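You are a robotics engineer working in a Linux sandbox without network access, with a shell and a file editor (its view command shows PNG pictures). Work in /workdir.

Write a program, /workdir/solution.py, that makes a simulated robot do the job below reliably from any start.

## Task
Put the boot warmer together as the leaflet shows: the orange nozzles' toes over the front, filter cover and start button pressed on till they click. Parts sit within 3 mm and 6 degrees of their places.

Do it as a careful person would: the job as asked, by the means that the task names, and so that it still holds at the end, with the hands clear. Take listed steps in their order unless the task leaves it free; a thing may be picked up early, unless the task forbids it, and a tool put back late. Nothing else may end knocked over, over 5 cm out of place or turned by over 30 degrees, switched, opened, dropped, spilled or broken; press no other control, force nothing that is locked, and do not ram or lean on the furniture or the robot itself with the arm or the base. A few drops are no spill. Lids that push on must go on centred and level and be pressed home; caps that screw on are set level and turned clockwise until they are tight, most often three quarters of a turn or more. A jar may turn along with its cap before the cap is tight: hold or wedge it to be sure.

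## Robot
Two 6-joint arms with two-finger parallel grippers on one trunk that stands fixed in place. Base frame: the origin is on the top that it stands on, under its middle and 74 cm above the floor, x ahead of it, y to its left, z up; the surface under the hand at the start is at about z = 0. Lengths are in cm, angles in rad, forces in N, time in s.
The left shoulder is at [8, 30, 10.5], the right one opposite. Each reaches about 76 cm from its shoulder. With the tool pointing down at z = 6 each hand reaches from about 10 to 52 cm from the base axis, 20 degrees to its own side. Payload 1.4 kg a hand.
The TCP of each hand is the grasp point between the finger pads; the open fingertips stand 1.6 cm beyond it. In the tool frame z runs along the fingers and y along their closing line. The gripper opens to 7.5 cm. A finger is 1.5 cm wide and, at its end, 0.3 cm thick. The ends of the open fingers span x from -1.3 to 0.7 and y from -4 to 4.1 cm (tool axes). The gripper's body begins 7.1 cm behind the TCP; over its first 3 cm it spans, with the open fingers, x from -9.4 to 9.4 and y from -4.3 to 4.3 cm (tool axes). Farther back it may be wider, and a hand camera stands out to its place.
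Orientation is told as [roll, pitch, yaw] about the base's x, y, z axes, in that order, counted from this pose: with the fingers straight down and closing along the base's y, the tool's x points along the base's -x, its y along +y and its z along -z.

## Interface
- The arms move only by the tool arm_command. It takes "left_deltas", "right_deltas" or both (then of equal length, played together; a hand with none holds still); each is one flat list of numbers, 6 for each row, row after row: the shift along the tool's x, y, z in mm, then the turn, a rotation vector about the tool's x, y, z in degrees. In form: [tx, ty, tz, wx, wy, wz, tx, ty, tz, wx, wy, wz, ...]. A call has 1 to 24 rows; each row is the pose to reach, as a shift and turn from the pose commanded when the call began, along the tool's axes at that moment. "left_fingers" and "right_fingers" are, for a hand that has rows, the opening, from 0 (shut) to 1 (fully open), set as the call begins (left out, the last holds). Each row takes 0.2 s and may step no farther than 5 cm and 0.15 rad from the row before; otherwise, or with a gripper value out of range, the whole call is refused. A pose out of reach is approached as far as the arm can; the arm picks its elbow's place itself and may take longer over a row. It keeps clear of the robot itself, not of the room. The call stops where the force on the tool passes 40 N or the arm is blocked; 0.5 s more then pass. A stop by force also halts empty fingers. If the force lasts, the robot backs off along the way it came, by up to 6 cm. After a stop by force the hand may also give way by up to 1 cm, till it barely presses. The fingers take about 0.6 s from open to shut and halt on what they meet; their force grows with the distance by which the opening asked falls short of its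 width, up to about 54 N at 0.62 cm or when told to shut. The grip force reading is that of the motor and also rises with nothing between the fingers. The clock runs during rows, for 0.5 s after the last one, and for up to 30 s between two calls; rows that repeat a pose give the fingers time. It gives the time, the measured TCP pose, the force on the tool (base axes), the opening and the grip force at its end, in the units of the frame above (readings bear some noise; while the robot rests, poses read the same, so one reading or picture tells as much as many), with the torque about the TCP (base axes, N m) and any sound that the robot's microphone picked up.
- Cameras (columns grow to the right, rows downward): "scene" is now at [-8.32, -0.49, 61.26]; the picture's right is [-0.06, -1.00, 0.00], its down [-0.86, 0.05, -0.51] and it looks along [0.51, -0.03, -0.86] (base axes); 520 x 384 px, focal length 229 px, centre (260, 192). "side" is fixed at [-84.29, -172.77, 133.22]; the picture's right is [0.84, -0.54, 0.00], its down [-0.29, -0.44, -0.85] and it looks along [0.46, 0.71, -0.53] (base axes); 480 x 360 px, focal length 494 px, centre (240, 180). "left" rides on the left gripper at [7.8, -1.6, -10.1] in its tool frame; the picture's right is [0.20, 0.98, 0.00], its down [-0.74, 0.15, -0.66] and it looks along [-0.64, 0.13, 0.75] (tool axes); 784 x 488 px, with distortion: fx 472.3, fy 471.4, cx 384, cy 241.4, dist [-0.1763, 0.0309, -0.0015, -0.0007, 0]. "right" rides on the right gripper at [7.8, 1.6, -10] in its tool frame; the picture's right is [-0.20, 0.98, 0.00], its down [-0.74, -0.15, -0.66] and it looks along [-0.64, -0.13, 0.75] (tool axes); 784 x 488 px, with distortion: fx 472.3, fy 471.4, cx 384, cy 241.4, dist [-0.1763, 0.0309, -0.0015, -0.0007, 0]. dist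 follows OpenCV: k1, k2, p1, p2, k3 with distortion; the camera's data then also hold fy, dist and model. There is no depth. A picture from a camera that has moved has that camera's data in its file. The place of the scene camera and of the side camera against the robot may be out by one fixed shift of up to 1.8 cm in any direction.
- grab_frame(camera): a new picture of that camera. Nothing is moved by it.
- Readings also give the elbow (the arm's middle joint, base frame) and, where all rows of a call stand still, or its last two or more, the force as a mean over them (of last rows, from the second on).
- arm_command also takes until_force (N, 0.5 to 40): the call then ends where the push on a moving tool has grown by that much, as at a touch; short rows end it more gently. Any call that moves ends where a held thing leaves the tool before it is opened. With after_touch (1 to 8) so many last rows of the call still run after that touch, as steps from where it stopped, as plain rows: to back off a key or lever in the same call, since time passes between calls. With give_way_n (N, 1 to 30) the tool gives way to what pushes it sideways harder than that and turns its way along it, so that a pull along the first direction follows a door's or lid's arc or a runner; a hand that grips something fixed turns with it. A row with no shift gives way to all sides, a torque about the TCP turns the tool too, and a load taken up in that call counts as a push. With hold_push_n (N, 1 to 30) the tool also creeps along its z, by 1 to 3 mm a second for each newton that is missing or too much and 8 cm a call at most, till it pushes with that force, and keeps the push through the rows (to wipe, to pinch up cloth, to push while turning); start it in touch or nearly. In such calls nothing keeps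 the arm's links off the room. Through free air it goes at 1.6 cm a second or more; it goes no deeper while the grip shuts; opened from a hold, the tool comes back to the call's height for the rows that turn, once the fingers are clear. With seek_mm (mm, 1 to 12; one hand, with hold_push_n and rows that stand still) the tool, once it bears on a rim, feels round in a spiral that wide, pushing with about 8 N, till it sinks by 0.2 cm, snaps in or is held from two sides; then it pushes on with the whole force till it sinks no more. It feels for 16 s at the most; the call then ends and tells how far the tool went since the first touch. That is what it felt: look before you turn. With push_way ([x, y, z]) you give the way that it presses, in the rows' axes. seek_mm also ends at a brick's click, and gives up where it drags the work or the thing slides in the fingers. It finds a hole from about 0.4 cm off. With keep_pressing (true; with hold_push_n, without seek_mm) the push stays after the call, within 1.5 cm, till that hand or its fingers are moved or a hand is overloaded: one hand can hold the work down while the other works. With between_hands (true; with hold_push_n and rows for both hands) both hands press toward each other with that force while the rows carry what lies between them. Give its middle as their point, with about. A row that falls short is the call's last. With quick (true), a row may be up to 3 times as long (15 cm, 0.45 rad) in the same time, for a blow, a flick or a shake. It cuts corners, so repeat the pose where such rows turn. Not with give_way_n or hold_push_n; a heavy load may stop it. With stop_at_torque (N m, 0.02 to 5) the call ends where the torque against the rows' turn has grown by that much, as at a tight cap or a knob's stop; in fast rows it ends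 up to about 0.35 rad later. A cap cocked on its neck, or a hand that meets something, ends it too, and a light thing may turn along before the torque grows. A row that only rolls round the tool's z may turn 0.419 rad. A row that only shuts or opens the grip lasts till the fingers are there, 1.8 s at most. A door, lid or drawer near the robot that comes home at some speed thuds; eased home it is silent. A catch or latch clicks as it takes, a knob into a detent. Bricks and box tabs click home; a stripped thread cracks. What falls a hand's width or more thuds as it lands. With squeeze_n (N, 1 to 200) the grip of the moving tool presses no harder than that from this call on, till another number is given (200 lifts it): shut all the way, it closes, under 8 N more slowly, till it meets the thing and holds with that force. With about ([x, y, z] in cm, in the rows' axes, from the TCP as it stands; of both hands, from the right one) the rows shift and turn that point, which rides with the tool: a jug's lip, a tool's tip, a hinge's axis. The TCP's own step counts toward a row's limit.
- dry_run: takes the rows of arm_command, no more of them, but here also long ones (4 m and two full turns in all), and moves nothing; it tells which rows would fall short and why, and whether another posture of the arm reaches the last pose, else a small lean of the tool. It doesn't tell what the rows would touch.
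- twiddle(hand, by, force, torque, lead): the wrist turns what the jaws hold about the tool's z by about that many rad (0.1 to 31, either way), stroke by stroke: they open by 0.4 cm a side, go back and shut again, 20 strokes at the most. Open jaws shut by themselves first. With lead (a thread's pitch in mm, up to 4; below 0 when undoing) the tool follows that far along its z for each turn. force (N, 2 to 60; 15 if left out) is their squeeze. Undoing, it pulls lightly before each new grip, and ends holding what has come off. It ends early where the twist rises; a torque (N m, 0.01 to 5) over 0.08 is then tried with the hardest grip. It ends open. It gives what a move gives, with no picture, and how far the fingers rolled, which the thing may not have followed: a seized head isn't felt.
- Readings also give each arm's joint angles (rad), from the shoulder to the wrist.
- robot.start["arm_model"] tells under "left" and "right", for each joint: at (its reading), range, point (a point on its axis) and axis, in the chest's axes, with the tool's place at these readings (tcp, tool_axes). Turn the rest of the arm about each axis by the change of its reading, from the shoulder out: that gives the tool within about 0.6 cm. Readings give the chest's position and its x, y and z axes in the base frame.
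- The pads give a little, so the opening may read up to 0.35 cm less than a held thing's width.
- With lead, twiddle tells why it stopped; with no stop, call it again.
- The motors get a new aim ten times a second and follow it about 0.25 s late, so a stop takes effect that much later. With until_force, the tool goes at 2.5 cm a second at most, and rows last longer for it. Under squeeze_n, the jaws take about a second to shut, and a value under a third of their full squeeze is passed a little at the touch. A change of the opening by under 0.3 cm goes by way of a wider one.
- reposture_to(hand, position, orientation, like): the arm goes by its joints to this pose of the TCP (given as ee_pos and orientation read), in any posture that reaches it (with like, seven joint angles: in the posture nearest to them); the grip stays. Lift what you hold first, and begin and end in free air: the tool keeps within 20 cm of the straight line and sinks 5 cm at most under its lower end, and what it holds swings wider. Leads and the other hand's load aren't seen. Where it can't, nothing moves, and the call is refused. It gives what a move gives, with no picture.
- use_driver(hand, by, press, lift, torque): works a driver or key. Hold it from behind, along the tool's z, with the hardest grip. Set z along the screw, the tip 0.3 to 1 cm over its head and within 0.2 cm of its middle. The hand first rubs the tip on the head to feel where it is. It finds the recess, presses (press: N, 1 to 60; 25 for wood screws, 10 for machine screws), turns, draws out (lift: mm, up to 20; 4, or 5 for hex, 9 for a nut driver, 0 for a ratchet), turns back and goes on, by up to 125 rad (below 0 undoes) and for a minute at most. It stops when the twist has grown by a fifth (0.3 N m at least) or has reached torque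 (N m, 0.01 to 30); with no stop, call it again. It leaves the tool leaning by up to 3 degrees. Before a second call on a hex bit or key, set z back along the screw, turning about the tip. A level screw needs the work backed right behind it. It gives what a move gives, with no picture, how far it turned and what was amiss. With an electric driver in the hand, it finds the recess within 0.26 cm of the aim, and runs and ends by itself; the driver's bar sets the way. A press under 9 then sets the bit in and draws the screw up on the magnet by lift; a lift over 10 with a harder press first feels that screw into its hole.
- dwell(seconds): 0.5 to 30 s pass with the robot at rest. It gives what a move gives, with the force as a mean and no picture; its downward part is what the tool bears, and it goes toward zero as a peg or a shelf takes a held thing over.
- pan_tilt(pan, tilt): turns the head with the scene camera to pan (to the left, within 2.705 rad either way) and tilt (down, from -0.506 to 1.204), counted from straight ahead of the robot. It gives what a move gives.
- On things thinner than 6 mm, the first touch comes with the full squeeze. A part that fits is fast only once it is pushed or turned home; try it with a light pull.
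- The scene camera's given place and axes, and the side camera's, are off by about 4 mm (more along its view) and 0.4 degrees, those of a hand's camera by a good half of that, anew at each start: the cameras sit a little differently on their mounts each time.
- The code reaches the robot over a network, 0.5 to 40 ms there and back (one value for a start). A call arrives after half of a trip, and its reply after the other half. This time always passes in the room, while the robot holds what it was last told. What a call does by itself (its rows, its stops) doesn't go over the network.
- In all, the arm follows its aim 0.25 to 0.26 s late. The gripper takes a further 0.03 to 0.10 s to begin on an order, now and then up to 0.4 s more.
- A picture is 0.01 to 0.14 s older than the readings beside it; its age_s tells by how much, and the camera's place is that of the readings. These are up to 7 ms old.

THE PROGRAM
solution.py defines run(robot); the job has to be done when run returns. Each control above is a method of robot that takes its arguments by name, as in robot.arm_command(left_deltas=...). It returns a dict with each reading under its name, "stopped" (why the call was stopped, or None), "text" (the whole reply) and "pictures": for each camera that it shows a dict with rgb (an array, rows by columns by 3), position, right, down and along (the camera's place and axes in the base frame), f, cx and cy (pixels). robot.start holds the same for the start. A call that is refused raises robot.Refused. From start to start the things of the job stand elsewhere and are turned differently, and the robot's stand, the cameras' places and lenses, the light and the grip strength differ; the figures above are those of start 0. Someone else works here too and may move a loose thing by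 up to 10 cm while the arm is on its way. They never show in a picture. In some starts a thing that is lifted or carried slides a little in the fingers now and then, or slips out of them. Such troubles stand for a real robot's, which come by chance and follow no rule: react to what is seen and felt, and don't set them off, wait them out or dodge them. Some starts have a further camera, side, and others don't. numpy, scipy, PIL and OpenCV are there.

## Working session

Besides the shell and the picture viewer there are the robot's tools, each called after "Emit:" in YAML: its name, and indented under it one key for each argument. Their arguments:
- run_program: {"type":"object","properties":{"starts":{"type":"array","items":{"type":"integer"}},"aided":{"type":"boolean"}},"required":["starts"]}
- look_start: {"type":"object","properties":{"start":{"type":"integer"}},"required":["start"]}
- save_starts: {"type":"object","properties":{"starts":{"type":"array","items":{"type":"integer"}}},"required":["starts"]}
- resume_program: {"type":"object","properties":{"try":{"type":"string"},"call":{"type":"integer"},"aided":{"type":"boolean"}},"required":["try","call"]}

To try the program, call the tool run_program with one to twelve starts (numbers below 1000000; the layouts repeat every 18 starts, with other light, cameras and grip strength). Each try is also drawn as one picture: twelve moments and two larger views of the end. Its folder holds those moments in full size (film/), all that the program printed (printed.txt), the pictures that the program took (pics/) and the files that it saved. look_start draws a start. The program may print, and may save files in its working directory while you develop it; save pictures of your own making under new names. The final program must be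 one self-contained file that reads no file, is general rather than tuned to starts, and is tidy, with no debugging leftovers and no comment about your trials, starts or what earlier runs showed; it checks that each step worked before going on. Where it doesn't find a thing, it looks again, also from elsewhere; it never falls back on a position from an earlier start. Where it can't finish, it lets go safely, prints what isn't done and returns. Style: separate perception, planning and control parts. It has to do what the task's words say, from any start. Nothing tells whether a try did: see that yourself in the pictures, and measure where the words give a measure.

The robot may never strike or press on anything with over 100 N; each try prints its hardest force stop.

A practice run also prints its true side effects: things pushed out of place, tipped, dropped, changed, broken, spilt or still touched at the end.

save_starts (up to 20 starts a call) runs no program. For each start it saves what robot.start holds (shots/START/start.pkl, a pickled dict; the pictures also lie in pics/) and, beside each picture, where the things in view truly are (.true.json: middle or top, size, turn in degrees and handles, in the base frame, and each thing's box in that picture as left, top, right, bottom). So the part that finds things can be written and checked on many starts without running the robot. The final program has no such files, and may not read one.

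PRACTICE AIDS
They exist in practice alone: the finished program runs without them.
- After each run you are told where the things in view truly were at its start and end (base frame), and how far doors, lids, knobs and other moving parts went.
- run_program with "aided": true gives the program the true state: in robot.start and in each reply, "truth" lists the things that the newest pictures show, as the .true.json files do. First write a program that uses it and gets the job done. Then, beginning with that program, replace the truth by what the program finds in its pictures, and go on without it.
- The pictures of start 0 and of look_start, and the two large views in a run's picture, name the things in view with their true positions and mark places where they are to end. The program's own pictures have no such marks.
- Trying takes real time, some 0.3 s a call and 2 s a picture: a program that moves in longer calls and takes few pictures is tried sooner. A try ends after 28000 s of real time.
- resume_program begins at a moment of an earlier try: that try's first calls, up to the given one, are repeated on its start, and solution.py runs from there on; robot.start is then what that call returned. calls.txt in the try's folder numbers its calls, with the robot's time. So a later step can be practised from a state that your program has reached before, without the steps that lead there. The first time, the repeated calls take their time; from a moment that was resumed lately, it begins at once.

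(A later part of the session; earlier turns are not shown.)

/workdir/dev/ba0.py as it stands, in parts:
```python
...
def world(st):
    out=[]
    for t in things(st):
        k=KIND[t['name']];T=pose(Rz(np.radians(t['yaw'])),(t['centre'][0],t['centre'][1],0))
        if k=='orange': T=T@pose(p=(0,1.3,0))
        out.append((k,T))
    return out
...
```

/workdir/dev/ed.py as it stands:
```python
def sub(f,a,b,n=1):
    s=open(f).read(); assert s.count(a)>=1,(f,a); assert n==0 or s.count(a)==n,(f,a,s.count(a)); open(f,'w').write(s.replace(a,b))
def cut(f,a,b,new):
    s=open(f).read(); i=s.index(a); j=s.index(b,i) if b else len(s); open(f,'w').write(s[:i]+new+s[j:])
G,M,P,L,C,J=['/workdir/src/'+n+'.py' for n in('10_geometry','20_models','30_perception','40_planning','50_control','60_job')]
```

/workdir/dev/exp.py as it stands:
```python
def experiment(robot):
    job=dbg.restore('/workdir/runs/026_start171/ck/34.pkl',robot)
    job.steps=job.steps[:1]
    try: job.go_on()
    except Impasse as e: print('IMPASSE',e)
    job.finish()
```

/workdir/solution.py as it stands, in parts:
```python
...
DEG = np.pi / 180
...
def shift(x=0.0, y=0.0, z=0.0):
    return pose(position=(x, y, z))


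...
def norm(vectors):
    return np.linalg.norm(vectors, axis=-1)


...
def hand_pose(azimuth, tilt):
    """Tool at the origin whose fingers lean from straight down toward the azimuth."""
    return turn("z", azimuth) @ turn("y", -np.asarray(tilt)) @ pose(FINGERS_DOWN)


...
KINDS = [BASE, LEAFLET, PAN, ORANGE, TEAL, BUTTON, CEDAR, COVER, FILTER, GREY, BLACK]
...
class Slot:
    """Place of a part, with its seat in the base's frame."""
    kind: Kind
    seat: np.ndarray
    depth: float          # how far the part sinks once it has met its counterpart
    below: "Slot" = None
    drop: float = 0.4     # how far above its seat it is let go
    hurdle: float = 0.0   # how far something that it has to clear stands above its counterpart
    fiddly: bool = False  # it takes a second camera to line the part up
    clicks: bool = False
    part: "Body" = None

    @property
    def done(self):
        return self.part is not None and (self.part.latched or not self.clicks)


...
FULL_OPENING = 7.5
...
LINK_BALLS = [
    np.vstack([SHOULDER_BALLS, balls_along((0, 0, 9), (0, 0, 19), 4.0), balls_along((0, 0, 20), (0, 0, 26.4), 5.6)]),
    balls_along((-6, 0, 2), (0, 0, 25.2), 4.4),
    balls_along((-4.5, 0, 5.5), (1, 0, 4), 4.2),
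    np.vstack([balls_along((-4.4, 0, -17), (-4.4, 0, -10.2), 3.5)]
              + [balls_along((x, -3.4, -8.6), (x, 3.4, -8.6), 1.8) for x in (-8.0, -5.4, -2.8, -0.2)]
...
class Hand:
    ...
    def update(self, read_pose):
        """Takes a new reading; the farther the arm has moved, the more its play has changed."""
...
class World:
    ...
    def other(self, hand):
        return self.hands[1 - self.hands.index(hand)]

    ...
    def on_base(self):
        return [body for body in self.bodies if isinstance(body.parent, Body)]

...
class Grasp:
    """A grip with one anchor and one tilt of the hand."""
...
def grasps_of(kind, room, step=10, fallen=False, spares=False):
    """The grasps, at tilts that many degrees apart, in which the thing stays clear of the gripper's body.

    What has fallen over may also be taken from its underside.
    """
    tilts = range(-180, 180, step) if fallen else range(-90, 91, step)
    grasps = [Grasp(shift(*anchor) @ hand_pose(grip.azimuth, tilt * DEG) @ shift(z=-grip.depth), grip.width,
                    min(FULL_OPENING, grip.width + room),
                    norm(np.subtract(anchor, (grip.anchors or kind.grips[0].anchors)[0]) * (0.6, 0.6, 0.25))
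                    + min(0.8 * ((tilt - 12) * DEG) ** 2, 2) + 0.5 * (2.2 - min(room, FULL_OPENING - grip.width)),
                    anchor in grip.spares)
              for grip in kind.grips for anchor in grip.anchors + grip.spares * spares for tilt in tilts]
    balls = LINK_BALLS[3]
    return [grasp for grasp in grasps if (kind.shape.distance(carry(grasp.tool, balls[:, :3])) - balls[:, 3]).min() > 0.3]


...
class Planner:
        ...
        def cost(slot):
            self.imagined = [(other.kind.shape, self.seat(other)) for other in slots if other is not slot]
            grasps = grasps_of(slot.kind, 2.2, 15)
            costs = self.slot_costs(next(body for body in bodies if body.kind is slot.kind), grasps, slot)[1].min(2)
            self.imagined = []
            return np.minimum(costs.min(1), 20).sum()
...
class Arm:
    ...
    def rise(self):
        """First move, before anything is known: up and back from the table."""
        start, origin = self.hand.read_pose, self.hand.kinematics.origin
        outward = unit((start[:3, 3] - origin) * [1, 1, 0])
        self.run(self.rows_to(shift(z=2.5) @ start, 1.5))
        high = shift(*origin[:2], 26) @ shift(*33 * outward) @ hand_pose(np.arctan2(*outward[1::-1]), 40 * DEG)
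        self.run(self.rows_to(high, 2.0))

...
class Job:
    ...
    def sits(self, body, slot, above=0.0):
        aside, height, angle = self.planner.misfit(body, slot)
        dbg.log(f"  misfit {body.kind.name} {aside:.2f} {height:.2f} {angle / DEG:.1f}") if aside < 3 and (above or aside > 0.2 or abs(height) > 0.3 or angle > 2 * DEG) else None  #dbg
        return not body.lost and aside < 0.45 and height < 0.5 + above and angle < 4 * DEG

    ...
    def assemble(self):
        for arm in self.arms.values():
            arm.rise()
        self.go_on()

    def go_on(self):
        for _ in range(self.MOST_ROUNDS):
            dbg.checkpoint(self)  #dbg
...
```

```bash
cd /workdir; rm dev/exp.py; cd dev; cat > /tmp/e.py <<'EOF'
from ed import *
sub(J,'''            arm.rise()
        self.go_on()

    def go_on(self):
''','''            arm.rise()
        self.go_on()  #dbg
    def go_on(self):  #dbg
''')
EOF
PYTHONPATH=.:$PYTHONPATH python3 /tmp/e.py; cd ..; cat build.py; python3 build.py final; grep -c dbg solution.py; wc solution.py; python3 -m pyflakes solution.py 2>&1 | head; cat src/10_geometry.py; awk 'length>130' solution.py | wc -l
```

```text
import glob,sys
final='final' in sys.argv
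out=''
for f in sorted(glob.glob('/workdir/src/*.py')):
    out+=''.join(l for l in open(f) if not(final and l.rstrip().endswith('#dbg')))
open('/workdir/dev/sol.py','w').write(out)
if len(sys.argv)>1: open('/workdir/solution.py','w').write(out)
0
  2470  14570 126921 solution.py
python3.13: No module named pyflakes
"""Assembles the boot warmer in the order of its leaflet.

The file has five parts: geometry and kinematics, models of the parts, perception
(edge matching feeding one Kalman filter over the parts' poses and the arms' errors),
planning (grasps, free paths) and control (guarded moves, the job itself).
Lengths are in cm and angles in rad; a pose is a 4 x 4 matrix in the base frame.
"""
import itertools
import re
from dataclasses import dataclass, field, replace

import cv2
import numpy as np
from scipy.spatial import ConvexHull
from scipy.spatial.distance import cdist
from scipy.spatial.transform import Rotation
import sys; sys.path.insert(0, '/workdir/dev'); import dbg  #dbg

# ======================================================================================
# Geometry and kinematics
# ======================================================================================

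UP = np.array([0.0, 0.0, 1.0])
FINGERS_DOWN = np.diag([-1.0, 1.0, -1.0])
DEG = np.pi / 180


def pose(rotation=np.eye(3), position=(0.0, 0.0, 0.0)):
    """Pose, or stack of poses, from rotation and position."""
    rotation, position = np.asarray(rotation), np.asarray(position)
    out = np.zeros(np.broadcast_shapes(rotation.shape[:-2], position.shape[:-1]) + (4, 4))
    out[..., :3, :3], out[..., :3, 3], out[..., 3, 3] = rotation, position, 1.0
    return out


def shift(x=0.0, y=0.0, z=0.0):
    return pose(position=(x, y, z))


def turn(axis, angle):
    """Pose, or stack of poses, turned about the x, y or z axis."""
    i, j = {"x": (1, 2), "y": (2, 0), "z": (0, 1)}[axis]
    out = np.tile(np.eye(4), np.shape(angle) + (1, 1))
    out[..., i, i] = out[..., j, j] = np.cos(angle)
    out[..., j, i], out[..., i, j] = np.sin(angle), -np.sin(angle)
    return out


def inverse(frame):
    back = np.swapaxes(frame[..., :3, :3], -1, -2)
    return pose(back, -(back @ frame[..., :3, 3:])[..., 0])


def carry(frame, points):
    """Points given in a frame (or in each of a stack of frames), in the frame's parent."""
    moved = points @ np.swapaxes(frame[..., :3, :3], -1, -2)
    return moved + (frame[:3, 3] if frame.ndim == 2 else frame[..., None, :3, 3])


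def from_twist(twist):
    """Pose from a shift and a rotation vector."""
    return pose(Rotation.from_rotvec(twist[..., 3:]).as_matrix(), twist[..., :3])


def to_twist(frame):
    return np.concatenate([frame[..., :3, 3], Rotation.from_matrix(frame[..., :3, :3]).as_rotvec()], -1)


def adjoint(frame):
    """Matrix that takes a small twist in a frame to the same twist in its parent."""
    rotation = frame[:3, :3]
    return np.block([[rotation, np.cross(frame[:3, 3], rotation.T).T], [np.zeros((3, 3)), rotation]])


def between(start, end, fractions):
    """Poses on the straight line from start to end."""
    return start @ from_twist(np.outer(fractions, to_twist(inverse(start) @ end)))


def norm(vectors):
    return np.linalg.norm(vectors, axis=-1)


def unit(vectors):
    return vectors / np.maximum(norm(vectors), 1e-9)[..., None]


def lean_of(frame):
    """Angle between a frame's z axis and its parent's."""
    return np.arccos(np.clip(frame[..., 2, 2], -1, 1))


def yaw_of(frame):
    return np.arctan2(frame[1, 0] - frame[0, 1], frame[0, 0] + frame[1, 1])


def hand_pose(azimuth, tilt):
    """Tool at the origin whose fingers lean from straight down toward the azimuth."""
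    return turn("z", azimuth) @ turn("y", -np.asarray(tilt)) @ pose(FINGERS_DOWN)


class Kinematics:
    """One arm as its motors read it: pan, shoulder, elbow, wrist pitch, wrist yaw, roll."""

    SHOULDER_OUT, UPPER_ARM, FOREARM, WRIST, HAND, TCP_OFFSET = 2.0, 26.40, 25.22, 7.39, 16.63, 4.40
    ELBOW_ZERO = -0.2402
    JOINTS = [0, 1, 3, 4, 5, 6]

    def __init__(self, model, chest):
        self.origin = np.array([*model["point"][0][:2], model["point"][1][2]]) + chest
        self.sense = np.sign(model["axis"][0][2])
        self.low, self.high = np.array(model["range"])[self.JOINTS].T

    def links(self, q):
        """Frames of the upper arm, forearm, wrist link and tool; z runs along each link."""
        pan = pose(position=self.origin) @ turn("z", self.sense * q[..., 0])
        upper = pan @ shift(x=self.SHOULDER_OUT) @ turn("y", q[..., 1])
        fore = upper @ shift(z=self.UPPER_ARM) @ turn("y", q[..., 2] + self.ELBOW_ZERO)
        wrist = fore @ shift(z=self.FOREARM) @ turn("y", q[..., 3] - self.ELBOW_ZERO)
        tool = (wrist @ shift(z=self.WRIST) @ turn("x", self.sense * (q[..., 4] - np.pi / 2))
                @ turn("z", self.sense * q[..., 5]) @ shift(self.TCP_OFFSET, 0, self.HAND))
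        return upper, fore, wrist, tool

    def tool(self, q):
        return self.links(q)[3]

    def joints(self, tool):
        """Joint angles for tool poses, elbow up; NaN where the arm is too short."""
        axes = tool[..., :3, :3]
        wrist = tool[..., :3, 3] - axes @ [self.TCP_OFFSET, 0, self.HAND] - self.origin
        pan = np.arctan2(wrist[..., 1], wrist[..., 0])
        local = turn("z", -pan)[..., :3, :3] @ axes
        side = -np.arcsin(np.clip(local[..., 1, 2], -1, 1))
        pitch = np.arctan2(local[..., 0, 2], local[..., 2, 2]) % (2 * np.pi)
        roll = np.arctan2(local[..., 1, 0], local[..., 1, 1])
        out = norm(wrist[..., :2]) - self.SHOULDER_OUT - self.WRIST * np.sin(pitch)
        rise = wrist[..., 2] - self.WRIST * np.cos(pitch)
        a, b = self.UPPER_ARM, self.FOREARM
        cos_bend = (out ** 2 + rise ** 2 - a * a - b * b) / (2 * a * b)
        bend = np.arccos(np.where(np.abs(cos_bend) < 1, cos_bend, np.nan))
        shoulder = np.arctan2(out, rise) - np.arctan2(b * np.sin(bend), a + b * np.cos(bend))
        elbow = bend - self.ELBOW_ZERO
        return np.stack([self.sense * pan, shoulder, elbow, pitch - shoulder - elbow,
                         np.pi / 2 + self.sense * side, self.sense * roll], -1)

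    def slack(self, q):
        """How far joint angles are from any limit and from a stretched elbow."""
        margin = np.minimum(q - self.low, self.high - q).min(-1)
        return np.nan_to_num(np.minimum(margin, q[..., 2] + self.ELBOW_ZERO - 0.25), nan=-1.0)

    def gravity_torque(self, q):
        """Approximate torque of the arm's weight on each joint, in N m."""
        upper = q[..., 1]
        fore = upper + q[..., 2] + self.ELBOW_ZERO
        pitch = upper + q[..., 2] + q[..., 3]
        side = q[..., 4] - np.pi / 2
        wrist = (0.82 + 0.43 * np.cos(side)) * np.sin(pitch)
        elbow = wrist + 4.6 * np.sin(fore)
        return np.stack([0 * side, elbow + 7.6 * np.sin(upper), elbow, wrist,
                         0.43 * np.sin(side) * np.cos(pitch), 0 * side], -1)
3
```

```bash
cd /workdir; cat > dev/unused.py <<'EOF'
import ast,collections,builtins,re
s=open('/workdir/solution.py').read(); t=ast.parse(s)
loads=collections.Counter(); defs=set()
for n in ast.walk(t):
    if isinstance(n,ast.Name): (loads.update([n.id]) if isinstance(n.ctx,ast.Load) else defs.add(n.id))
    elif isinstance(n,ast.Attribute): (loads.update([n.attr]) if isinstance(n.ctx,ast.Load) else defs.add(n.attr))
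    elif isinstance(n,(ast.FunctionDef,ast.ClassDef)): defs.add(n.name)
    elif isinstance(n,ast.arg): defs.add(n.arg)
    elif isinstance(n,ast.alias): defs.add(n.asname or n.name)
    elif isinstance(n,ast.ExceptHandler) and n.name: defs.add(n.name)
print('unused',sorted(d for d in defs if not loads[d]))
print('undefined',sorted({n.id for n in ast.walk(t) if isinstance(n,ast.Name)}-defs-set(dir(builtins))))
for f in ast.walk(t):
    if isinstance(f,ast.FunctionDef):
        L={n.id for n in ast.walk(f) if isinstance(n,ast.Name) and isinstance(n.ctx,ast.Load)}
        S={n.id for n in ast.walk(f) if isinstance(n,ast.Name) and not isinstance(n.ctx,ast.Load)}|{a.arg for a in f.args.args}
        if S-L-{'_','self'}: print(f.name,S-L-{'_','self'})
print([m for m in re.findall(r'.*(?:open\(|truth|trial|debug|TODO).*',s)])
EOF
python3 dev/unused.py; awk 'length>130{print FILENAME":"NR": "$0}' solution.py; cp solution.py dev/cand_030.py
```

```text
unused ['_', '__len__']
undefined []
['        """Where two bodies have been fitted to one thing, one that lies loose is in truth elsewhere."""']
solution.py:1686:             first, last = (0, len(corners) - 2) if number == 0 else np.sort(self.random.choice(len(corners) - 1, 2, replace=False))
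solution.py:2088:         failed = [tried for by, what, tried in self.attempts if by is hand and what is body and (tried is None) == (grasp is None)]
solution.py:2161:             slot.part = next((other for other in self.world.on_base() if other.kind is slot.kind and self.sits(other, slot)), None)
```

```bash
cd /workdir/dev; cat > /tmp/e.py <<'EOF'
from ed import *
sub(L,'''            first, last = (0, len(corners) - 2) if number == 0 else np.sort(self.random.choice(len(corners) - 1, 2, replace=False))
''','''            legs = len(corners) - 1
            first, last = (0, legs - 1) if number == 0 else np.sort(self.random.choice(legs, 2, replace=False))
''')
sub(J,'''        failed = [tried for by, what, tried in self.attempts if by is hand and what is body and (tried is None) == (grasp is None)]
''','''        failed = [tried for by, what, tried in self.attempts
                  if by is hand and what is body and (tried is None) == (grasp is None)]
''')
sub(J,'''            slot.part = next((other for other in self.world.on_base() if other.kind is slot.kind and self.sits(other, slot)), None)
''','''            slot.part = next((other for other in self.world.on_base()
                              if other.kind is slot.kind and self.sits(other, slot)), None)
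''')
sub(P,"one that lies loose is in truth elsewhere","one that lies loose must be elsewhere")
cut(L,'''    tilts = range(-180, 180, step) if fallen''','''    balls = LINK_BALLS[3]''','''    def cost(grip, anchor, tilt):
        off_middle = norm(np.subtract(anchor, (grip.anchors or kind.grips[0].anchors)[0]) * (0.6, 0.6, 0.25))
        return off_middle + min(0.8 * ((tilt - 12) * DEG) ** 2, 2) + 0.5 * (2.2 - min(room, FULL_OPENING - grip.width))

    tilts = range(-180, 180, step) if fallen else range(-90, 91, step)
    grasps = [Grasp(shift(*anchor) @ hand_pose(grip.azimuth, tilt * DEG) @ shift(z=-grip.depth), grip.width,
                    min(FULL_OPENING, grip.width + room), cost(grip, anchor, tilt), anchor in grip.spares)
              for grip in kind.grips for anchor in grip.anchors + grip.spares * spares for tilt in tilts]
''')
EOF
PYTHONPATH=.:$PYTHONPATH python3 /tmp/e.py; cd ..; python3 build.py final; python3 dev/unused.py; grep -c dbg solution.py; sed -n '/^def grasps_of/,/^@dataclass/p' solution.py; cp solution.py dev/cand_030.py; python3 -c "
import importlib.util as u; s=u.spec_from_file_location('s','solution.py'); m=u.module_from_spec(s); s.loader.exec_module(m); print([len(m.grasps_of(k,2.2)) for k in m.KINDS[2:]], len(m.grasps_of(m.PAN,1.1,10,spares=True)))"; rm -rf __pycache__
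```

```text
unused ['_', '__len__']
undefined []
[]
0
def grasps_of(kind, room, step=10, fallen=False, spares=False):
    """The grasps, at tilts that many degrees apart, in which the thing stays clear of the gripper's body.

    What has fallen over may also be taken from its underside.
    """
    def cost(grip, anchor, tilt):
        off_middle = norm(np.subtract(anchor, (grip.anchors or kind.grips[0].anchors)[0]) * (0.6, 0.6, 0.25))
        return off_middle + min(0.8 * ((tilt - 12) * DEG) ** 2, 2) + 0.5 * (2.2 - min(room, FULL_OPENING - grip.width))

    tilts = range(-180, 180, step) if fallen else range(-90, 91, step)
    grasps = [Grasp(shift(*anchor) @ hand_pose(grip.azimuth, tilt * DEG) @ shift(z=-grip.depth), grip.width,
                    min(FULL_OPENING, grip.width + room), cost(grip, anchor, tilt), anchor in grip.spares)
              for grip in kind.grips for anchor in grip.anchors + grip.spares * spares for tilt in tilts]
    balls = LINK_BALLS[3]
    return [grasp for grasp in grasps if (kind.shape.distance(carry(grasp.tool, balls[:, :3])) - balls[:, 3]).min() > 0.3]


@dataclassTraceback (most recent call last):
  File "<string>", line 2, in <module>
    import importlib.util as u; s=u.spec_from_file_location('s','solution.py'); m=u.module_from_spec(s); s.loader.exec_module(m); print([len(m.grasps_of(k,2.2)) for k in m.KINDS[2:]], len(m.grasps_of(m.PAN,1.1,10,spares=True)))
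                                                                                                         ~~~~~~~~~~~~~~~~~~~~^^^
  File "<frozen importlib._bootstrap_external>", line 1023, in exec_module
  File "<frozen importlib._bootstrap>", line 488, in _call_with_frames_removed
  File "/workdir/solution.py", line 495, in <module>
    @dataclass(eq=False)
     ~~~~~~~~~^^^^^^^^^^
    return _process_class(cls, init, repr, eq, order, unsafe_hash,
                          frozen, match_args, kw_only, slots,
                          weakref_slot)
    and _is_type(type, cls, dataclasses, dataclasses.KW_ONLY,
        ~~~~~~~~^^^^^^^^^^^^^^^^^^^^^^^^^^^^^^^^^^^^^^^^^^^^^
                 _is_kw_only))):
                 ^^^^^^^^^^^^
    ns = sys.modules.get(cls.__module__).__dict__
         ^^^^^^^^^^^^^^^^^^^^^^^^^^^^^^^^^^^^^^^^
AttributeError: 'NoneType' object has no attribute '__dict__'. Did you mean: '__dir__'?
```

```bash
cd /workdir/dev; cat > /tmp/e.py <<'EOF'
from ed import *
sub(M,'''    below: "Slot" = None
''','''    below: object = None  # the slot of the part that it stands on
''')
sub(M,'''    part: "Body" = None
''','''    part: object = None   # the body that fills it
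''')
EOF
PYTHONPATH=.:$PYTHONPATH python3 /tmp/e.py; cd ..; python3 build.py final; grep -c dbg solution.py; cp solution.py dev/cand_030.py; python3 -B -c "
import importlib.util as u; s=u.spec_from_file_location('s','solution.py'); m=u.module_from_spec(s); s.loader.exec_module(m); print([len(m.grasps_of(k,2.2)) for k in m.KINDS[2:]], len(m.grasps_of(m.PAN,1.1,10,spares=True)))
exec(open('solution.py').read(),{'__name__':'x'}); print('exec ok')"
```

```text
0
[46, 76, 19, 19, 38, 19, 38, 38, 19] 280
exec ok
```

Emit:
run_program:
  starts: [200,201,202,203,204,205,206,207,208,209]
  aided: false

```text
start 200: the program ran to its end; ended at 710 s after 444 calls; force stops 0; side effects: none; picture: runs/030_start200/film.png
truly, at the start (base frame, cm): boot warmer base middle [16.3, 1.2, 3.6], turned -85.0 degrees; drip pan middle [35.0, 1.0, 0.8], turned 84.0 degrees; long grey tube middle [46.9, 5.9, 5.2], turned -43.0 degrees; long grey tube middle [20.4, 24.0, 5.2], turned 67.0 degrees; long grey tube middle [20.7, -20.1, 5.2], turned 155.0 degrees; long grey tube middle [40.5, -52.1, 5.2], turned -28.0 degrees; short black tube middle [36.8, 40.9, 3.7], turned 125.0 degrees; orange boot nozzle middle [29.5, 23.4, 3.2], turned -83.0 degrees; teal glove nozzle middle [37.7, 33.0, 3.4], turned 122.0 degrees; short black tube middle [55.8, -32.8, 3.7], turned 13.0 degrees; orange boot nozzle middle [37.9, -32.5, 3.2], turned -76.0 degrees; teal glove nozzle middle [40.2, -20.8, 3.4], turned -115.0 degrees; air filter middle [30.1, -32.0, 1.6], turned -81.0 degrees; cedar cartridge middle [25.6, -41.8, 1.6], turned 73.0 degrees; filter cover middle [34.9, -42.4, 1.9], turned -87.0 degrees; start button middle [22.4, 32.2, 0.9], turned -85.0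 degrees
truly, at the end (base frame, cm): boot warmer base middle [16.3, 1.2, 3.6], turned -85.0 degrees; drip pan middle [20.4, 1.5, 5.8], turned 95.0 degrees; long grey tube middle [21.3, -9.3, 10.6], turned -74.0 degrees; long grey tube middle [19.6, 12.2, 10.6], turned -2.0 degrees; long grey tube middle [20.1, 5.1, 10.6], turned -161.0 degrees; long grey tube middle [20.8, -2.1, 10.6], turned 69.0 degrees; short black tube middle [19.6, 12.3, 17.6], turned 56.0 degrees; orange boot nozzle middle [18.3, 12.1, 22.6], turned -82.0 degrees; teal glove nozzle middle [20.8, -2.1, 17.3], turned 66.0 degrees; short black tube middle [21.4, -9.3, 17.6], turned 60.0 degrees; orange boot nozzle middle [20.2, -9.4, 22.6], turned -86.0 degrees; teal glove nozzle middle [20.1, 5.2, 17.3], turned -33.0 degrees; air filter middle [10.7, 9.9, 6.6], turned -1.0 degrees; cedar cartridge middle [11.1, 5.5, 6.6], turned -174.0 degrees; filter cover middle [10.9, 7.8, 6.9], turned 94.0 degrees; start button middle [12.0, -8.7, 6.0], turned 163.0 degrees
Setback: row 1 steps farther than a row can; nothing moved.
The boot warmer is put together.

start 201: the program ran to its end; ended at 750 s after 459 calls; force stops 0; side effects: none; picture: runs/030_start201/film.png
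truly, at the start (base frame, cm): boot warmer base middle [26.1, 3.2, 3.6], turned 157.0 degrees; drip pan middle [37.8, 26.9, 0.8], turned 0.0 degrees; long grey tube middle [16.7, 25.8, 5.2], turned 24.0 degrees; long grey tube middle [45.4, 48.0, 5.2], turned -82.0 degrees; long grey tube middle [43.6, -15.6, 5.2], turned 140.0 degrees; long grey tube middle [28.0, -23.7, 5.2], turned 77.0 degrees; short black tube middle [13.1, 47.6, 3.7], turned -138.0 degrees; orange boot nozzle middle [21.4, 36.8, 3.2], turned -99.0 degrees; teal glove nozzle middle [36.2, 36.8, 3.4], turned -87.0 degrees; short black tube middle [42.8, -44.4, 3.7], turned 139.0 degrees; orange boot nozzle middle [39.2, -23.6, 3.2], turned -100.0 degrees; teal glove nozzle middle [34.5, -15.9, 3.4], turned 99.0 degrees; air filter middle [21.6, -14.6, 1.6], turned -120.0 degrees; cedar cartridge middle [48.8, -24.1, 1.6], turned -51.0 degrees; filter cover middle [25.2, -32.4, 1.9], turned -9.0 degrees; start button middle [28.7, 37.8, 0.9], turned -63.0 degrees
truly, at the end (base frame, cm): boot warmer base middle [26.1, 3.2, 3.6], turned 157.0 degrees; drip pan middle [24.5, -0.5, 5.8], turned -23.0 degrees; long grey tube middle [14.5, 3.6, 10.6], turned -88.0 degrees; long grey tube middle [27.8, -2.0, 10.6], turned -158.0 degrees; long grey tube middle [34.4, -4.7, 10.6], turned 156.0 degrees; long grey tube middle [21.1, 0.7, 10.6], turned 117.0 degrees; short black tube middle [34.4, -4.8, 17.6], turned 76.0 degrees; orange boot nozzle middle [35.0, -3.6, 22.6], turned 158.0 degrees; teal glove nozzle middle [27.8, -2.0, 17.3], turned -166.0 degrees; short black tube middle [14.5, 3.6, 17.6], turned -129.0 degrees; orange boot nozzle middle [15.0, 4.7, 22.6], turned 158.0 degrees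; teal glove nozzle middle [21.1, 0.7, 17.3], turned 150.0 degrees; air filter middle [36.4, 4.1, 6.6], turned -92.0 degrees; cedar cartridge middle [32.2, 5.9, 6.6], turned -10.0 degrees; filter cover middle [34.4, 5.0, 6.9], turned 157.0 degrees; start button middle [19.3, 11.5, 5.9], turned -118.0 degrees
Setback: the black tube has moved.
The boot warmer is put together.

start 202: the program ran to its end; ended at 675 s after 439 calls; force stops 0; side effects: none; picture: runs/030_start202/film.png
truly, at the start (base frame, cm): boot warmer base middle [40.0, 7.3, 3.6], turned -91.0 degrees; drip pan middle [37.6, 28.1, 0.8], turned 0.0 degrees; long grey tube middle [48.3, 35.7, 5.2], turned 42.0 degrees; long grey tube middle [22.3, 19.9, 5.2], turned -11.0 degrees; long grey tube middle [43.3, -14.5, 5.2], turned 71.0 degrees; long grey tube middle [28.6, -39.4, 5.2], turned -124.0 degrees; short black tube middle [54.8, 50.6, 3.7], turned 37.0 degrees; orange boot nozzle middle [21.8, 36.3, 3.2], turned -113.0 degrees; teal glove nozzle middle [36.9, 35.3, 3.4], turned -92.0 degrees; short black tube middle [45.3, -38.7, 3.7], turned 28.0 degrees; orange boot nozzle middle [41.8, -24.5, 3.2], turned -50.0 degrees; teal glove nozzle middle [33.8, -16.3, 3.4], turned -18.0 degrees; air filter middle [18.3, -8.2, 1.6], turned -123.0 degrees; cedar cartridge middle [57.9, -25.7, 1.6], turned -9.0 degrees; filter cover middle [19.3, -26.0, 1.9], turned -24.0 degrees; start button middle [32.2, 43.4, 0.9], turned -78.0 degrees
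truly, at the end (base frame, cm): boot warmer base middle [40.0, 7.3, 3.6], turned -91.0 degrees; drip pan middle [44.2, 7.2, 5.8], turned 89.0 degrees; long grey tube middle [44.5, 18.0, 10.6], turned 12.0 degrees; long grey tube middle [44.3, 10.7, 10.6], turned 17.0 degrees; long grey tube middle [44.0, 3.6, 10.6], turned 87.0 degrees; long grey tube middle [43.9, -3.6, 10.6], turned -54.0 degrees; short black tube middle [44.5, 18.0, 17.6], turned 7.0 degrees; orange boot nozzle middle [43.2, 18.1, 22.6], turned -92.0 degrees; teal glove nozzle middle [44.3, 10.8, 17.3], turned -122.0 degrees; short black tube middle [43.9, -3.5, 17.6], turned 89.0 degrees; orange boot nozzle middle [42.7, -3.5, 22.6], turned -91.0 degrees; teal glove nozzle middle [44.0, 3.6, 17.3], turned -9.0 degrees; air filter middle [35.5, 16.5, 6.6], turned -65.0 degrees; cedar cartridge middle [35.4, 12.0, 6.6], turned 30.0 degrees; filter cover middle [35.4, 14.4, 6.9], turned 89.0 degrees; start button middle [34.8, -2.1, 5.9], turned -163.0 degrees
The boot warmer is put together.

start 203: the program ran to its end; ended at 739 s after 455 calls; force stops 0; side effects: none; picture: runs/030_start203/film.png
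truly, at the start (base frame, cm): boot warmer base middle [28.0, -20.6, 3.6], turned 7.0 degrees; drip pan middle [37.6, -4.7, 0.8], turned 4.0 degrees; long grey tube middle [44.4, 6.6, 5.2], turned -19.0 degrees; long grey tube middle [15.0, 10.7, 5.2], turned -37.0 degrees; long grey tube middle [17.1, -40.5, 5.2], turned 160.0 degrees; long grey tube middle [32.4, -38.0, 5.2], turned 163.0 degrees; short black tube middle [14.3, -2.7, 3.7], turned 164.0 degrees; orange boot nozzle middle [27.9, 6.8, 3.2], turned -88.0 degrees; teal glove nozzle middle [39.1, 15.3, 3.4], turned -94.0 degrees; short black tube middle [44.0, -35.6, 3.7], turned -25.0 degrees; orange boot nozzle middle [38.0, -55.7, 3.2], turned 105.0 degrees; teal glove nozzle middle [40.5, -45.2, 3.4], turned -119.0 degrees; air filter middle [30.0, -50.2, 1.6], turned -65.0 degrees; cedar cartridge middle [57.0, -55.1, 1.6], turned -108.0 degrees; filter cover middle [20.5, -64.4, 1.9], turned -37.0 degrees; start button middle [30.4, 15.3, 0.9], turned -21.0 degrees
truly, at the end (base frame, cm): boot warmer base middle [28.0, -20.6, 3.6], turned 7.0 degrees; drip pan middle [27.6, -16.5, 5.8], turned 7.0 degrees; long grey tube middle [16.8, -17.7, 10.6], turned -69.0 degrees; long grey tube middle [38.2, -15.3, 10.6], turned -83.0 degrees; long grey tube middle [23.9, -16.9, 10.6], turned -88.0 degrees; long grey tube middle [31.1, -16.0, 10.6], turned -166.0 degrees; short black tube middle [16.8, -17.8, 17.6], turned 158.0 degrees; orange boot nozzle middle [16.9, -19.2, 22.6], turned 7.0 degrees; teal glove nozzle middle [24.0, -16.9, 17.3], turned -150.0 degrees; short black tube middle [38.2, -15.2, 17.6], turned -20.0 degrees; orange boot nozzle middle [38.3, -16.5, 22.6], turned 7.0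 degrees; teal glove nozzle middle [31.0, -16.0, 17.3], turned -77.0 degrees; air filter middle [19.6, -26.5, 6.6], turned -34.0 degrees; cedar cartridge middle [23.8, -25.9, 6.6], turned -89.0 degrees; filter cover middle [21.6, -26.2, 6.9], turned 7.0 degrees; start button middle [38.0, -24.5, 5.9], turned -74.0 degrees
Setback: the teal nozzle has moved.
The boot warmer is put together.

start 204: the program ran to its end; ended at 690 s after 449 calls; force stops 0; side effects: none; picture: runs/030_start204/film.png
truly, at the start (base frame, cm): boot warmer base middle [18.9, 4.1, 3.6], turned 80.0 degrees; drip pan middle [31.9, 25.7, 0.8], turned -2.0 degrees; long grey tube middle [61.3, 41.6, 5.2], turned 158.0 degrees; long grey tube middle [33.1, 52.9, 5.2], turned -170.0 degrees; long grey tube middle [51.8, -32.8, 5.2], turned 90.0 degrees; long grey tube middle [40.8, 1.1, 5.2], turned -144.0 degrees; short black tube middle [41.5, 14.5, 3.7], turned 22.0 degrees; orange boot nozzle middle [24.6, 34.6, 3.2], turned -95.0 degrees; teal glove nozzle middle [37.5, 40.4, 3.4], turned 48.0 degrees; short black tube middle [41.1, -37.1, 3.7], turned 103.0 degrees; orange boot nozzle middle [41.4, -27.7, 3.2], turned -97.0 degrees; teal glove nozzle middle [40.9, -6.0, 3.4], turned -64.0 degrees; air filter middle [32.7, -16.5, 1.6], turned -119.0 degrees; cedar cartridge middle [14.6, -22.6, 1.6], turned -115.0 degrees; filter cover middle [23.2, -28.3, 1.9], turned 13.0 degrees; start button middle [29.7, 41.4, 0.9], turned -120.0 degrees
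truly, at the end (base frame, cm): boot warmer base middle [18.9, 4.1, 3.6], turned 80.0 degrees; drip pan middle [14.8, 4.8, 5.8], turned -100.0 degrees; long grey tube middle [12.9, -5.8, 10.6], turned 48.0 degrees; long grey tube middle [16.7, 15.5, 10.6], turned 94.0 degrees; long grey tube middle [14.2, 1.3, 10.6], turned 166.0 degrees; long grey tube middle [15.4, 8.4, 10.6], turned -103.0 degrees; short black tube middle [16.7, 15.6, 17.6], turned 10.0 degrees; orange boot nozzle middle [14.1, -6.0, 22.6], turned 79.0 degrees; teal glove nozzle middle [14.2, 1.3, 17.3], turned -56.0 degrees; short black tube middle [12.8, -5.8, 17.6], turned -174.0 degrees; orange boot nozzle middle [18.0, 15.3, 22.6], turned 79.0 degrees; teal glove nozzle middle [15.4, 8.4, 17.3], turned -23.0 degrees; air filter middle [22.0, -5.8, 6.6], turned -87.0 degrees; cedar cartridge middle [22.8, -1.4, 6.6], turned -165.0 degrees; filter cover middle [22.4, -3.6, 6.9], turned 80.0 degrees; start button middle [25.5, 12.6, 5.9], turned 141.0 degrees
The boot warmer is put together.

start 205: the program ran to its end; ended at 816 s after 515 calls; force stops 0; side effects: none; picture: runs/030_start205/film.png
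truly, at the start (base frame, cm): boot warmer base middle [35.8, 5.6, 3.6], turned -90.0 degrees; drip pan middle [37.6, 28.8, 0.8], turned 0.0 degrees; long grey tube middle [11.6, 12.7, 5.2], turned -112.0 degrees; long grey tube middle [25.9, 49.6, 5.2], turned -22.0 degrees; long grey tube middle [18.2, 3.5, 5.2], turned -48.0 degrees; long grey tube middle [10.7, -5.8, 5.2], turned -57.0 degrees; short black tube middle [46.0, 44.2, 3.7], turned 9.0 degrees; orange boot nozzle middle [17.6, 34.7, 3.2], turned -98.0 degrees; teal glove nozzle middle [45.6, 38.2, 3.4], turned -93.0 degrees; short black tube middle [49.1, -18.2, 3.7], turned 51.0 degrees; orange boot nozzle middle [29.8, -22.6, 3.2], turned -30.0 degrees; teal glove nozzle middle [40.2, -18.3, 3.4], turned 130.0 degrees; air filter middle [19.1, -15.8, 1.6], turned -73.0 degrees; cedar cartridge middle [21.5, -28.4, 1.6], turned 90.0 degrees; filter cover middle [37.7, -37.7, 1.9], turned -93.0 degrees; start button middle [33.5, 41.5, 0.9], turned 3.0 degrees
truly, at the end (base frame, cm): boot warmer base middle [35.8, 5.6, 3.6], turned -90.0 degrees; drip pan middle [40.0, 5.5, 5.8], turned -90.0 degrees; long grey tube middle [40.0, -5.1, 10.6], turned 178.0 degrees; long grey tube middle [40.0, 9.2, 10.6], turned -107.0 degrees; long grey tube middle [40.0, 2.0, 10.6], turned -43.0 degrees; long grey tube middle [40.0, 16.4, 10.6], turned -6.0 degrees; short black tube middle [40.0, 16.5, 17.6], turned -61.0 degrees; orange boot nozzle middle [38.8, -5.2, 22.6], turned -89.0 degrees; teal glove nozzle middle [40.0, 9.2, 17.3], turned 174.0 degrees; short black tube middle [40.0, -5.1, 17.6], turned 72.0 degrees; orange boot nozzle middle [38.7, 16.5, 22.6], turned -91.0 degrees; teal glove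 nozzle middle [40.0, 2.1, 17.3], turned -164.0 degrees; air filter middle [31.1, 14.7, 6.6], turned -9.0 degrees; cedar cartridge middle [31.0, 10.2, 6.6], turned -173.0 degrees; filter cover middle [31.0, 12.6, 6.9], turned 89.0 degrees; start button middle [30.8, -3.9, 5.9], turned -85.0 degrees
Setback: the filter cover has moved.
The boot warmer is put together.

start 206: the program ran to its end; ended at 1085 s after 408 calls; force stops 0; side effects: none; picture: runs/030_start206/film.png
truly, at the start (base frame, cm): boot warmer base middle [27.8, 5.1, 3.6], turned 97.0 degrees; drip pan middle [48.3, 26.8, 0.8], turned -4.0 degrees; long grey tube middle [5.0, 13.1, 5.2], turned 142.0 degrees; long grey tube middle [12.5, 46.3, 5.2], turned -147.0 degrees; long grey tube middle [11.5, -12.7, 5.2], turned -143.0 degrees; long grey tube middle [44.5, 4.4, 5.2], turned 160.0 degrees; short black tube middle [19.7, 37.6, 3.7], turned -84.0 degrees; orange boot nozzle middle [33.7, 35.6, 3.2], turned -88.0 degrees; teal glove nozzle middle [35.0, 42.3, 3.4], turned -135.0 degrees; short black tube middle [56.5, -30.9, 3.7], turned -30.0 degrees; orange boot nozzle middle [45.5, -15.8, 3.2], turned -66.0 degrees; teal glove nozzle middle [44.1, -8.1, 3.4], turned -86.0 degrees; air filter middle [32.9, -15.0, 1.6], turned -96.0 degrees; cedar cartridge middle [38.7, -30.6, 1.6], turned 116.0 degrees; filter cover middle [26.1, -38.7, 1.9], turned 20.0 degrees; start button middle [27.4, 43.6, 0.9], turned -94.0 degrees
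truly, at the end (base frame, cm): boot warmer base middle [27.8, 5.1, 3.6], turned 97.0 degrees; drip pan middle [23.7, 4.6, 5.8], turned -84.0 degrees; long grey tube middle [5.0, 13.1, 5.2], turned 142.0 degrees; long grey tube middle [12.5, 46.3, 5.2], turned -147.0 degrees; long grey tube middle [11.5, -12.7, 5.2], turned -143.0 degrees; long grey tube middle [44.5, 4.4, 5.2], turned 160.0 degrees; short black tube middle [19.7, 37.6, 3.7], turned -84.0 degrees; orange boot nozzle middle [33.7, 35.6, 3.2], turned -88.0 degrees; teal glove nozzle middle [35.0, 42.3, 3.4], turned -135.0 degrees; short black tube middle [56.5, -30.9, 3.7], turned -30.0 degrees; orange boot nozzle middle [45.5, -15.8, 3.2], turned -66.0 degrees; teal glove nozzle middle [44.1, -8.1, 3.4], turned -86.0 degrees; air filter middle [33.6, -3.3, 6.6], turned -90.0 degrees; cedar cartridge middle [33.2, 1.1, 6.6], turned 174.0 degrees; filter cover middle [33.4, -1.3, 6.9], turned 97.0 degrees; start button middle [30.2, 34.8, 0.9], turned -94.0 degrees
Setback: the start button is not where it was.
Setback: the start button is not where it was.
Setback: the start button is not where it was.
Setback: the start button is not where it was.
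Setback: the start button is not where it was.
Setback: the start button is not where it was.
Setback: the start button is not where it was.
Setback: the start button is not where it was.
Cannot go on: a part is not to be found.
Not done: start button, grey tube, grey tube, grey tube, grey tube, teal nozzle, teal nozzle, black tube, black tube, orange nozzle, orange nozzle.

start 207: the program ran to its end; ended at 672 s after 413 calls; force stops 0; side effects: none; picture: runs/030_start207/film.png
truly, at the start (base frame, cm): boot warmer base middle [34.5, -9.7, 3.6], turned -91.0 degrees; drip pan middle [34.2, 11.8, 0.8], turned -1.0 degrees; long grey tube middle [16.7, 31.0, 5.2], turned 81.0 degrees; long grey tube middle [2.0, 15.9, 5.2], turned 115.0 degrees; long grey tube middle [39.7, -31.6, 5.2], turned -69.0 degrees; long grey tube middle [41.6, -45.0, 5.2], turned -14.0 degrees; short black tube middle [40.0, 22.9, 3.7], turned 163.0 degrees; orange boot nozzle middle [30.0, 21.0, 3.2], turned -66.0 degrees; teal glove nozzle middle [21.0, 23.9, 3.4], turned -68.0 degrees; short black tube middle [30.8, -51.0, 3.7], turned 26.0 degrees; orange boot nozzle middle [34.2, -38.6, 3.2], turned -85.0 degrees; teal glove nozzle middle [29.6, -32.3, 3.4], turned -102.0 degrees; air filter middle [16.0, -24.9, 1.6], turned -111.0 degrees; cedar cartridge middle [6.1, -6.6, 1.6], turned -139.0 degrees; filter cover middle [19.9, -48.7, 1.9], turned -4.0 degrees; start button middle [31.3, 34.6, 0.9], turned 34.0 degrees
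truly, at the end (base frame, cm): boot warmer base middle [34.5, -9.7, 3.6], turned -91.0 degrees; drip pan middle [38.7, -9.8, 5.8], turned -91.0 degrees; long grey tube middle [38.9, 1.0, 10.6], turned 92.0 degrees; long grey tube middle [38.8, -6.1, 10.6], turned -13.0 degrees; long grey tube middle [38.5, -20.5, 10.6], turned -49.0 degrees; long grey tube middle [38.6, -13.4, 10.6], turned 5.0 degrees; short black tube middle [38.9, 1.0, 17.6], turned 135.0 degrees; orange boot nozzle middle [37.6, 1.0, 22.6], turned -91.0 degrees; teal glove nozzle middle [38.8, -6.2, 17.3], turned -147.0 degrees; short black tube middle [38.5, -20.5, 17.6], turned 70.0 degrees; orange boot nozzle middle [37.3, -20.5, 22.6], turned -91.0 degrees; teal glove nozzle middle [38.6, -13.4, 17.3], turned -46.0 degrees; air filter middle [29.8, -0.5, 6.6], turned 63.0 degrees; cedar cartridge middle [29.9, -4.8, 6.6], turned 151.0 degrees; filter cover middle [29.8, -2.6, 6.9], turned 89.0 degrees; start button middle [29.3, -19.1, 5.9], turned -15.0 degrees
The boot warmer is put together.

start 208: the program ran to its end; ended at 791 s after 496 calls; force stops 0; side effects: none; picture: runs/030_start208/film.png
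truly, at the start (base frame, cm): boot warmer base middle [31.3, 13.1, 3.6], turned 30.0 degrees; drip pan middle [27.4, 37.2, 0.8], turned -1.0 degrees; long grey tube middle [7.7, 48.3, 5.2], turned -127.0 degrees; long grey tube middle [45.8, 61.9, 5.2], turned 150.0 degrees; long grey tube middle [11.9, -8.1, 5.2], turned -28.0 degrees; long grey tube middle [45.2, -13.4, 5.2], turned 91.0 degrees; short black tube middle [13.4, 55.4, 3.7], turned 45.0 degrees; orange boot nozzle middle [27.5, 46.1, 3.2], turned -61.0 degrees; teal glove nozzle middle [46.6, 45.6, 3.4], turned -123.0 degrees; short black tube middle [47.4, -23.2, 3.7], turned -136.0 degrees; orange boot nozzle middle [30.3, -14.4, 3.2], turned -73.0 degrees; teal glove nozzle middle [46.7, -6.5, 3.4], turned -94.0 degrees; air filter middle [35.6, -7.8, 1.6], turned 28.0 degrees; cedar cartridge middle [58.9, -6.8, 1.6], turned -176.0 degrees; filter cover middle [35.0, -23.2, 1.9], turned -174.0 degrees; start button middle [16.7, 48.8, 0.9], turned 72.0 degrees
truly, at the end (base frame, cm): boot warmer base middle [31.3, 13.1, 3.6], turned 30.0 degrees; drip pan middle [29.1, 16.7, 5.8], turned 30.0 degrees; long grey tube middle [32.3, 18.5, 10.6], turned 141.0 degrees; long grey tube middle [26.0, 14.8, 10.6], turned 92.0 degrees; long grey tube middle [38.5, 22.1, 10.6], turned 37.0 degrees; long grey tube middle [19.8, 11.2, 10.6], turned 126.0 degrees; short black tube middle [38.5, 22.1, 17.6], turned -26.0 degrees; orange boot nozzle middle [39.1, 20.9, 22.6], turned 29.0 degrees; teal glove nozzle middle [32.3, 18.5, 17.3], turned -170.0 degrees; short black tube middle [19.9, 11.2, 17.6], turned -71.0 degrees; orange boot nozzle middle [20.5, 10.1, 22.6], turned 29.0 degrees; teal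 glove nozzle middle [26.0, 14.8, 17.3], turned -46.0 degrees; air filter middle [25.9, 4.3, 6.6], turned 31.0 degrees; cedar cartridge middle [29.6, 6.6, 6.6], turned -175.0 degrees; filter cover middle [27.7, 5.4, 6.9], turned -149.0 degrees; start button middle [42.0, 13.5, 5.9], turned 18.0 degrees
Setback: the left arm was held up.
The boot warmer is put together.

start 209: the program ran to its end; ended at 721 s after 465 calls; force stops 0; side effects: none; picture: runs/030_start209/film.png
truly, at the start (base frame, cm): boot warmer base middle [34.4, -3.3, 3.6], turned -89.0 degrees; drip pan middle [16.3, -8.1, 0.8], turned -103.0 degrees; long grey tube middle [49.1, 35.4, 5.2], turned 97.0 degrees; long grey tube middle [49.5, 42.9, 5.2], turned -127.0 degrees; long grey tube middle [49.1, -17.1, 5.2], turned -100.0 degrees; long grey tube middle [51.2, -49.1, 5.2], turned -175.0 degrees; short black tube middle [51.2, 24.7, 3.7], turned 171.0 degrees; orange boot nozzle middle [23.0, 25.3, 3.2], turned -55.0 degrees; teal glove nozzle middle [38.3, 35.9, 3.4], turned -93.0 degrees; short black tube middle [44.0, -29.8, 3.7], turned 157.0 degrees; orange boot nozzle middle [26.3, -33.6, 3.2], turned -104.0 degrees; teal glove nozzle middle [34.6, -23.6, 3.4], turned -90.0 degrees; air filter middle [22.7, -26.3, 1.6], turned -84.0 degrees; cedar cartridge middle [48.9, -39.7, 1.6], turned 178.0 degrees; filter cover middle [42.3, -40.0, 1.9], turned 94.0 degrees; start button middle [38.2, 30.2, 0.9], turned -85.0 degrees
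truly, at the end (base frame, cm): boot warmer base middle [34.4, -3.3, 3.6], turned -89.0 degrees; drip pan middle [38.5, -3.2, 5.8], turned -89.0 degrees; long grey tube middle [38.3, 7.6, 10.6], turned 69.0 degrees; long grey tube middle [38.5, 0.3, 10.6], turned 148.0 degrees; long grey tube middle [38.8, -14.0, 10.6], turned -94.0 degrees; long grey tube middle [38.6, -6.7, 10.6], turned -90.0 degrees; short black tube middle [38.4, 7.5, 17.6], turned 138.0 degrees; orange boot nozzle middle [37.4, -14.0, 22.6], turned -88.0 degrees; teal glove nozzle middle [38.5, 0.4, 17.3], turned -165.0 degrees; short black tube middle [38.7, -14.0, 17.6], turned 172.0 degrees; orange boot nozzle middle [37.1, 7.5, 22.6], turned -89.0 degrees; teal glove nozzle middle [38.6, -6.7, 17.3], turned -74.0 degrees; air filter middle [29.3, 5.7, 6.6], turned -6.0 degrees; cedar cartridge middle [29.4, 1.2, 6.6], turned -112.0 degrees; filter cover middle [29.4, 3.6, 6.9], turned -89.0 degrees; start button middle [29.6, -12.9, 5.9], turned 131.0 degrees
Setback: the right arm was held up.
The boot warmer is put together.
```

```bash
cd /workdir; ls runs/030_start206 runs/030_start206/pics | head -40; ls runs/030_start206/pics | wc -l; grep -n grab_frame runs/030_start206/calls.txt | sed -n 28,60p | tr '\n' ';'
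```

```text
runs/030_start206:
calls.txt
film
film.png
pics
printed.txt
solution.py

runs/030_start206/pics:
000_left.json
000_left.png
000_right.json
000_right.png
000_scene.json
000_scene.png
000_side.json
000_side.png
009_scene.json
009_scene.png
012_right.json
012_right.png
014_right.json
014_right.png
017_right.json
017_right.png
021_left.json
021_left.png
024_left.json
024_left.png
026_left.json
026_left.png
030_left.json
030_left.png
034_left.json
034_left.png
037_left.json
037_left.png
042_left.json
042_left.png
045_left.json
326
75:75 143.2 s grab_frame;77:77 145.0 s grab_frame;81:81 149.8 s grab_frame;84:84 160.2 s grab_frame;85:85 160.7 s grab_frame;87:87 162.2 s grab_frame;88:88 162.6 s grab_frame;92:92 166.8 s grab_frame;93:93 167.4 s grab_frame;96:96 171.0 s grab_frame;99:99 180.3 s grab_frame;101:101 184.4 s grab_frame;103:103 186.4 s grab_frame;110:110 194.3 s grab_frame;113:113 203.3 s grab_frame;114:114 204.0 s grab_frame;117:117 206.6 s grab_frame;118:118 207.3 s grab_frame;121:121 210.4 s grab_frame;122:122 211.0 s grab_frame;125:125 214.9 s grab_frame;128:128 224.1 s grab_frame;130:130 228.2 s grab_frame;132:132 230.1 s grab_frame;135:135 238.4 s grab_frame;137:137 242.5 s grab_frame;140:140 250.7 s grab_frame;142:142 256.4 s grab_frame;144:144 260.8 s grab_frame;147:147 268.6 s grab_frame;149:149 274.2 s grab_frame;151:151 280.4 s grab_frame;153:153 286.7 s grab_frame;
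```

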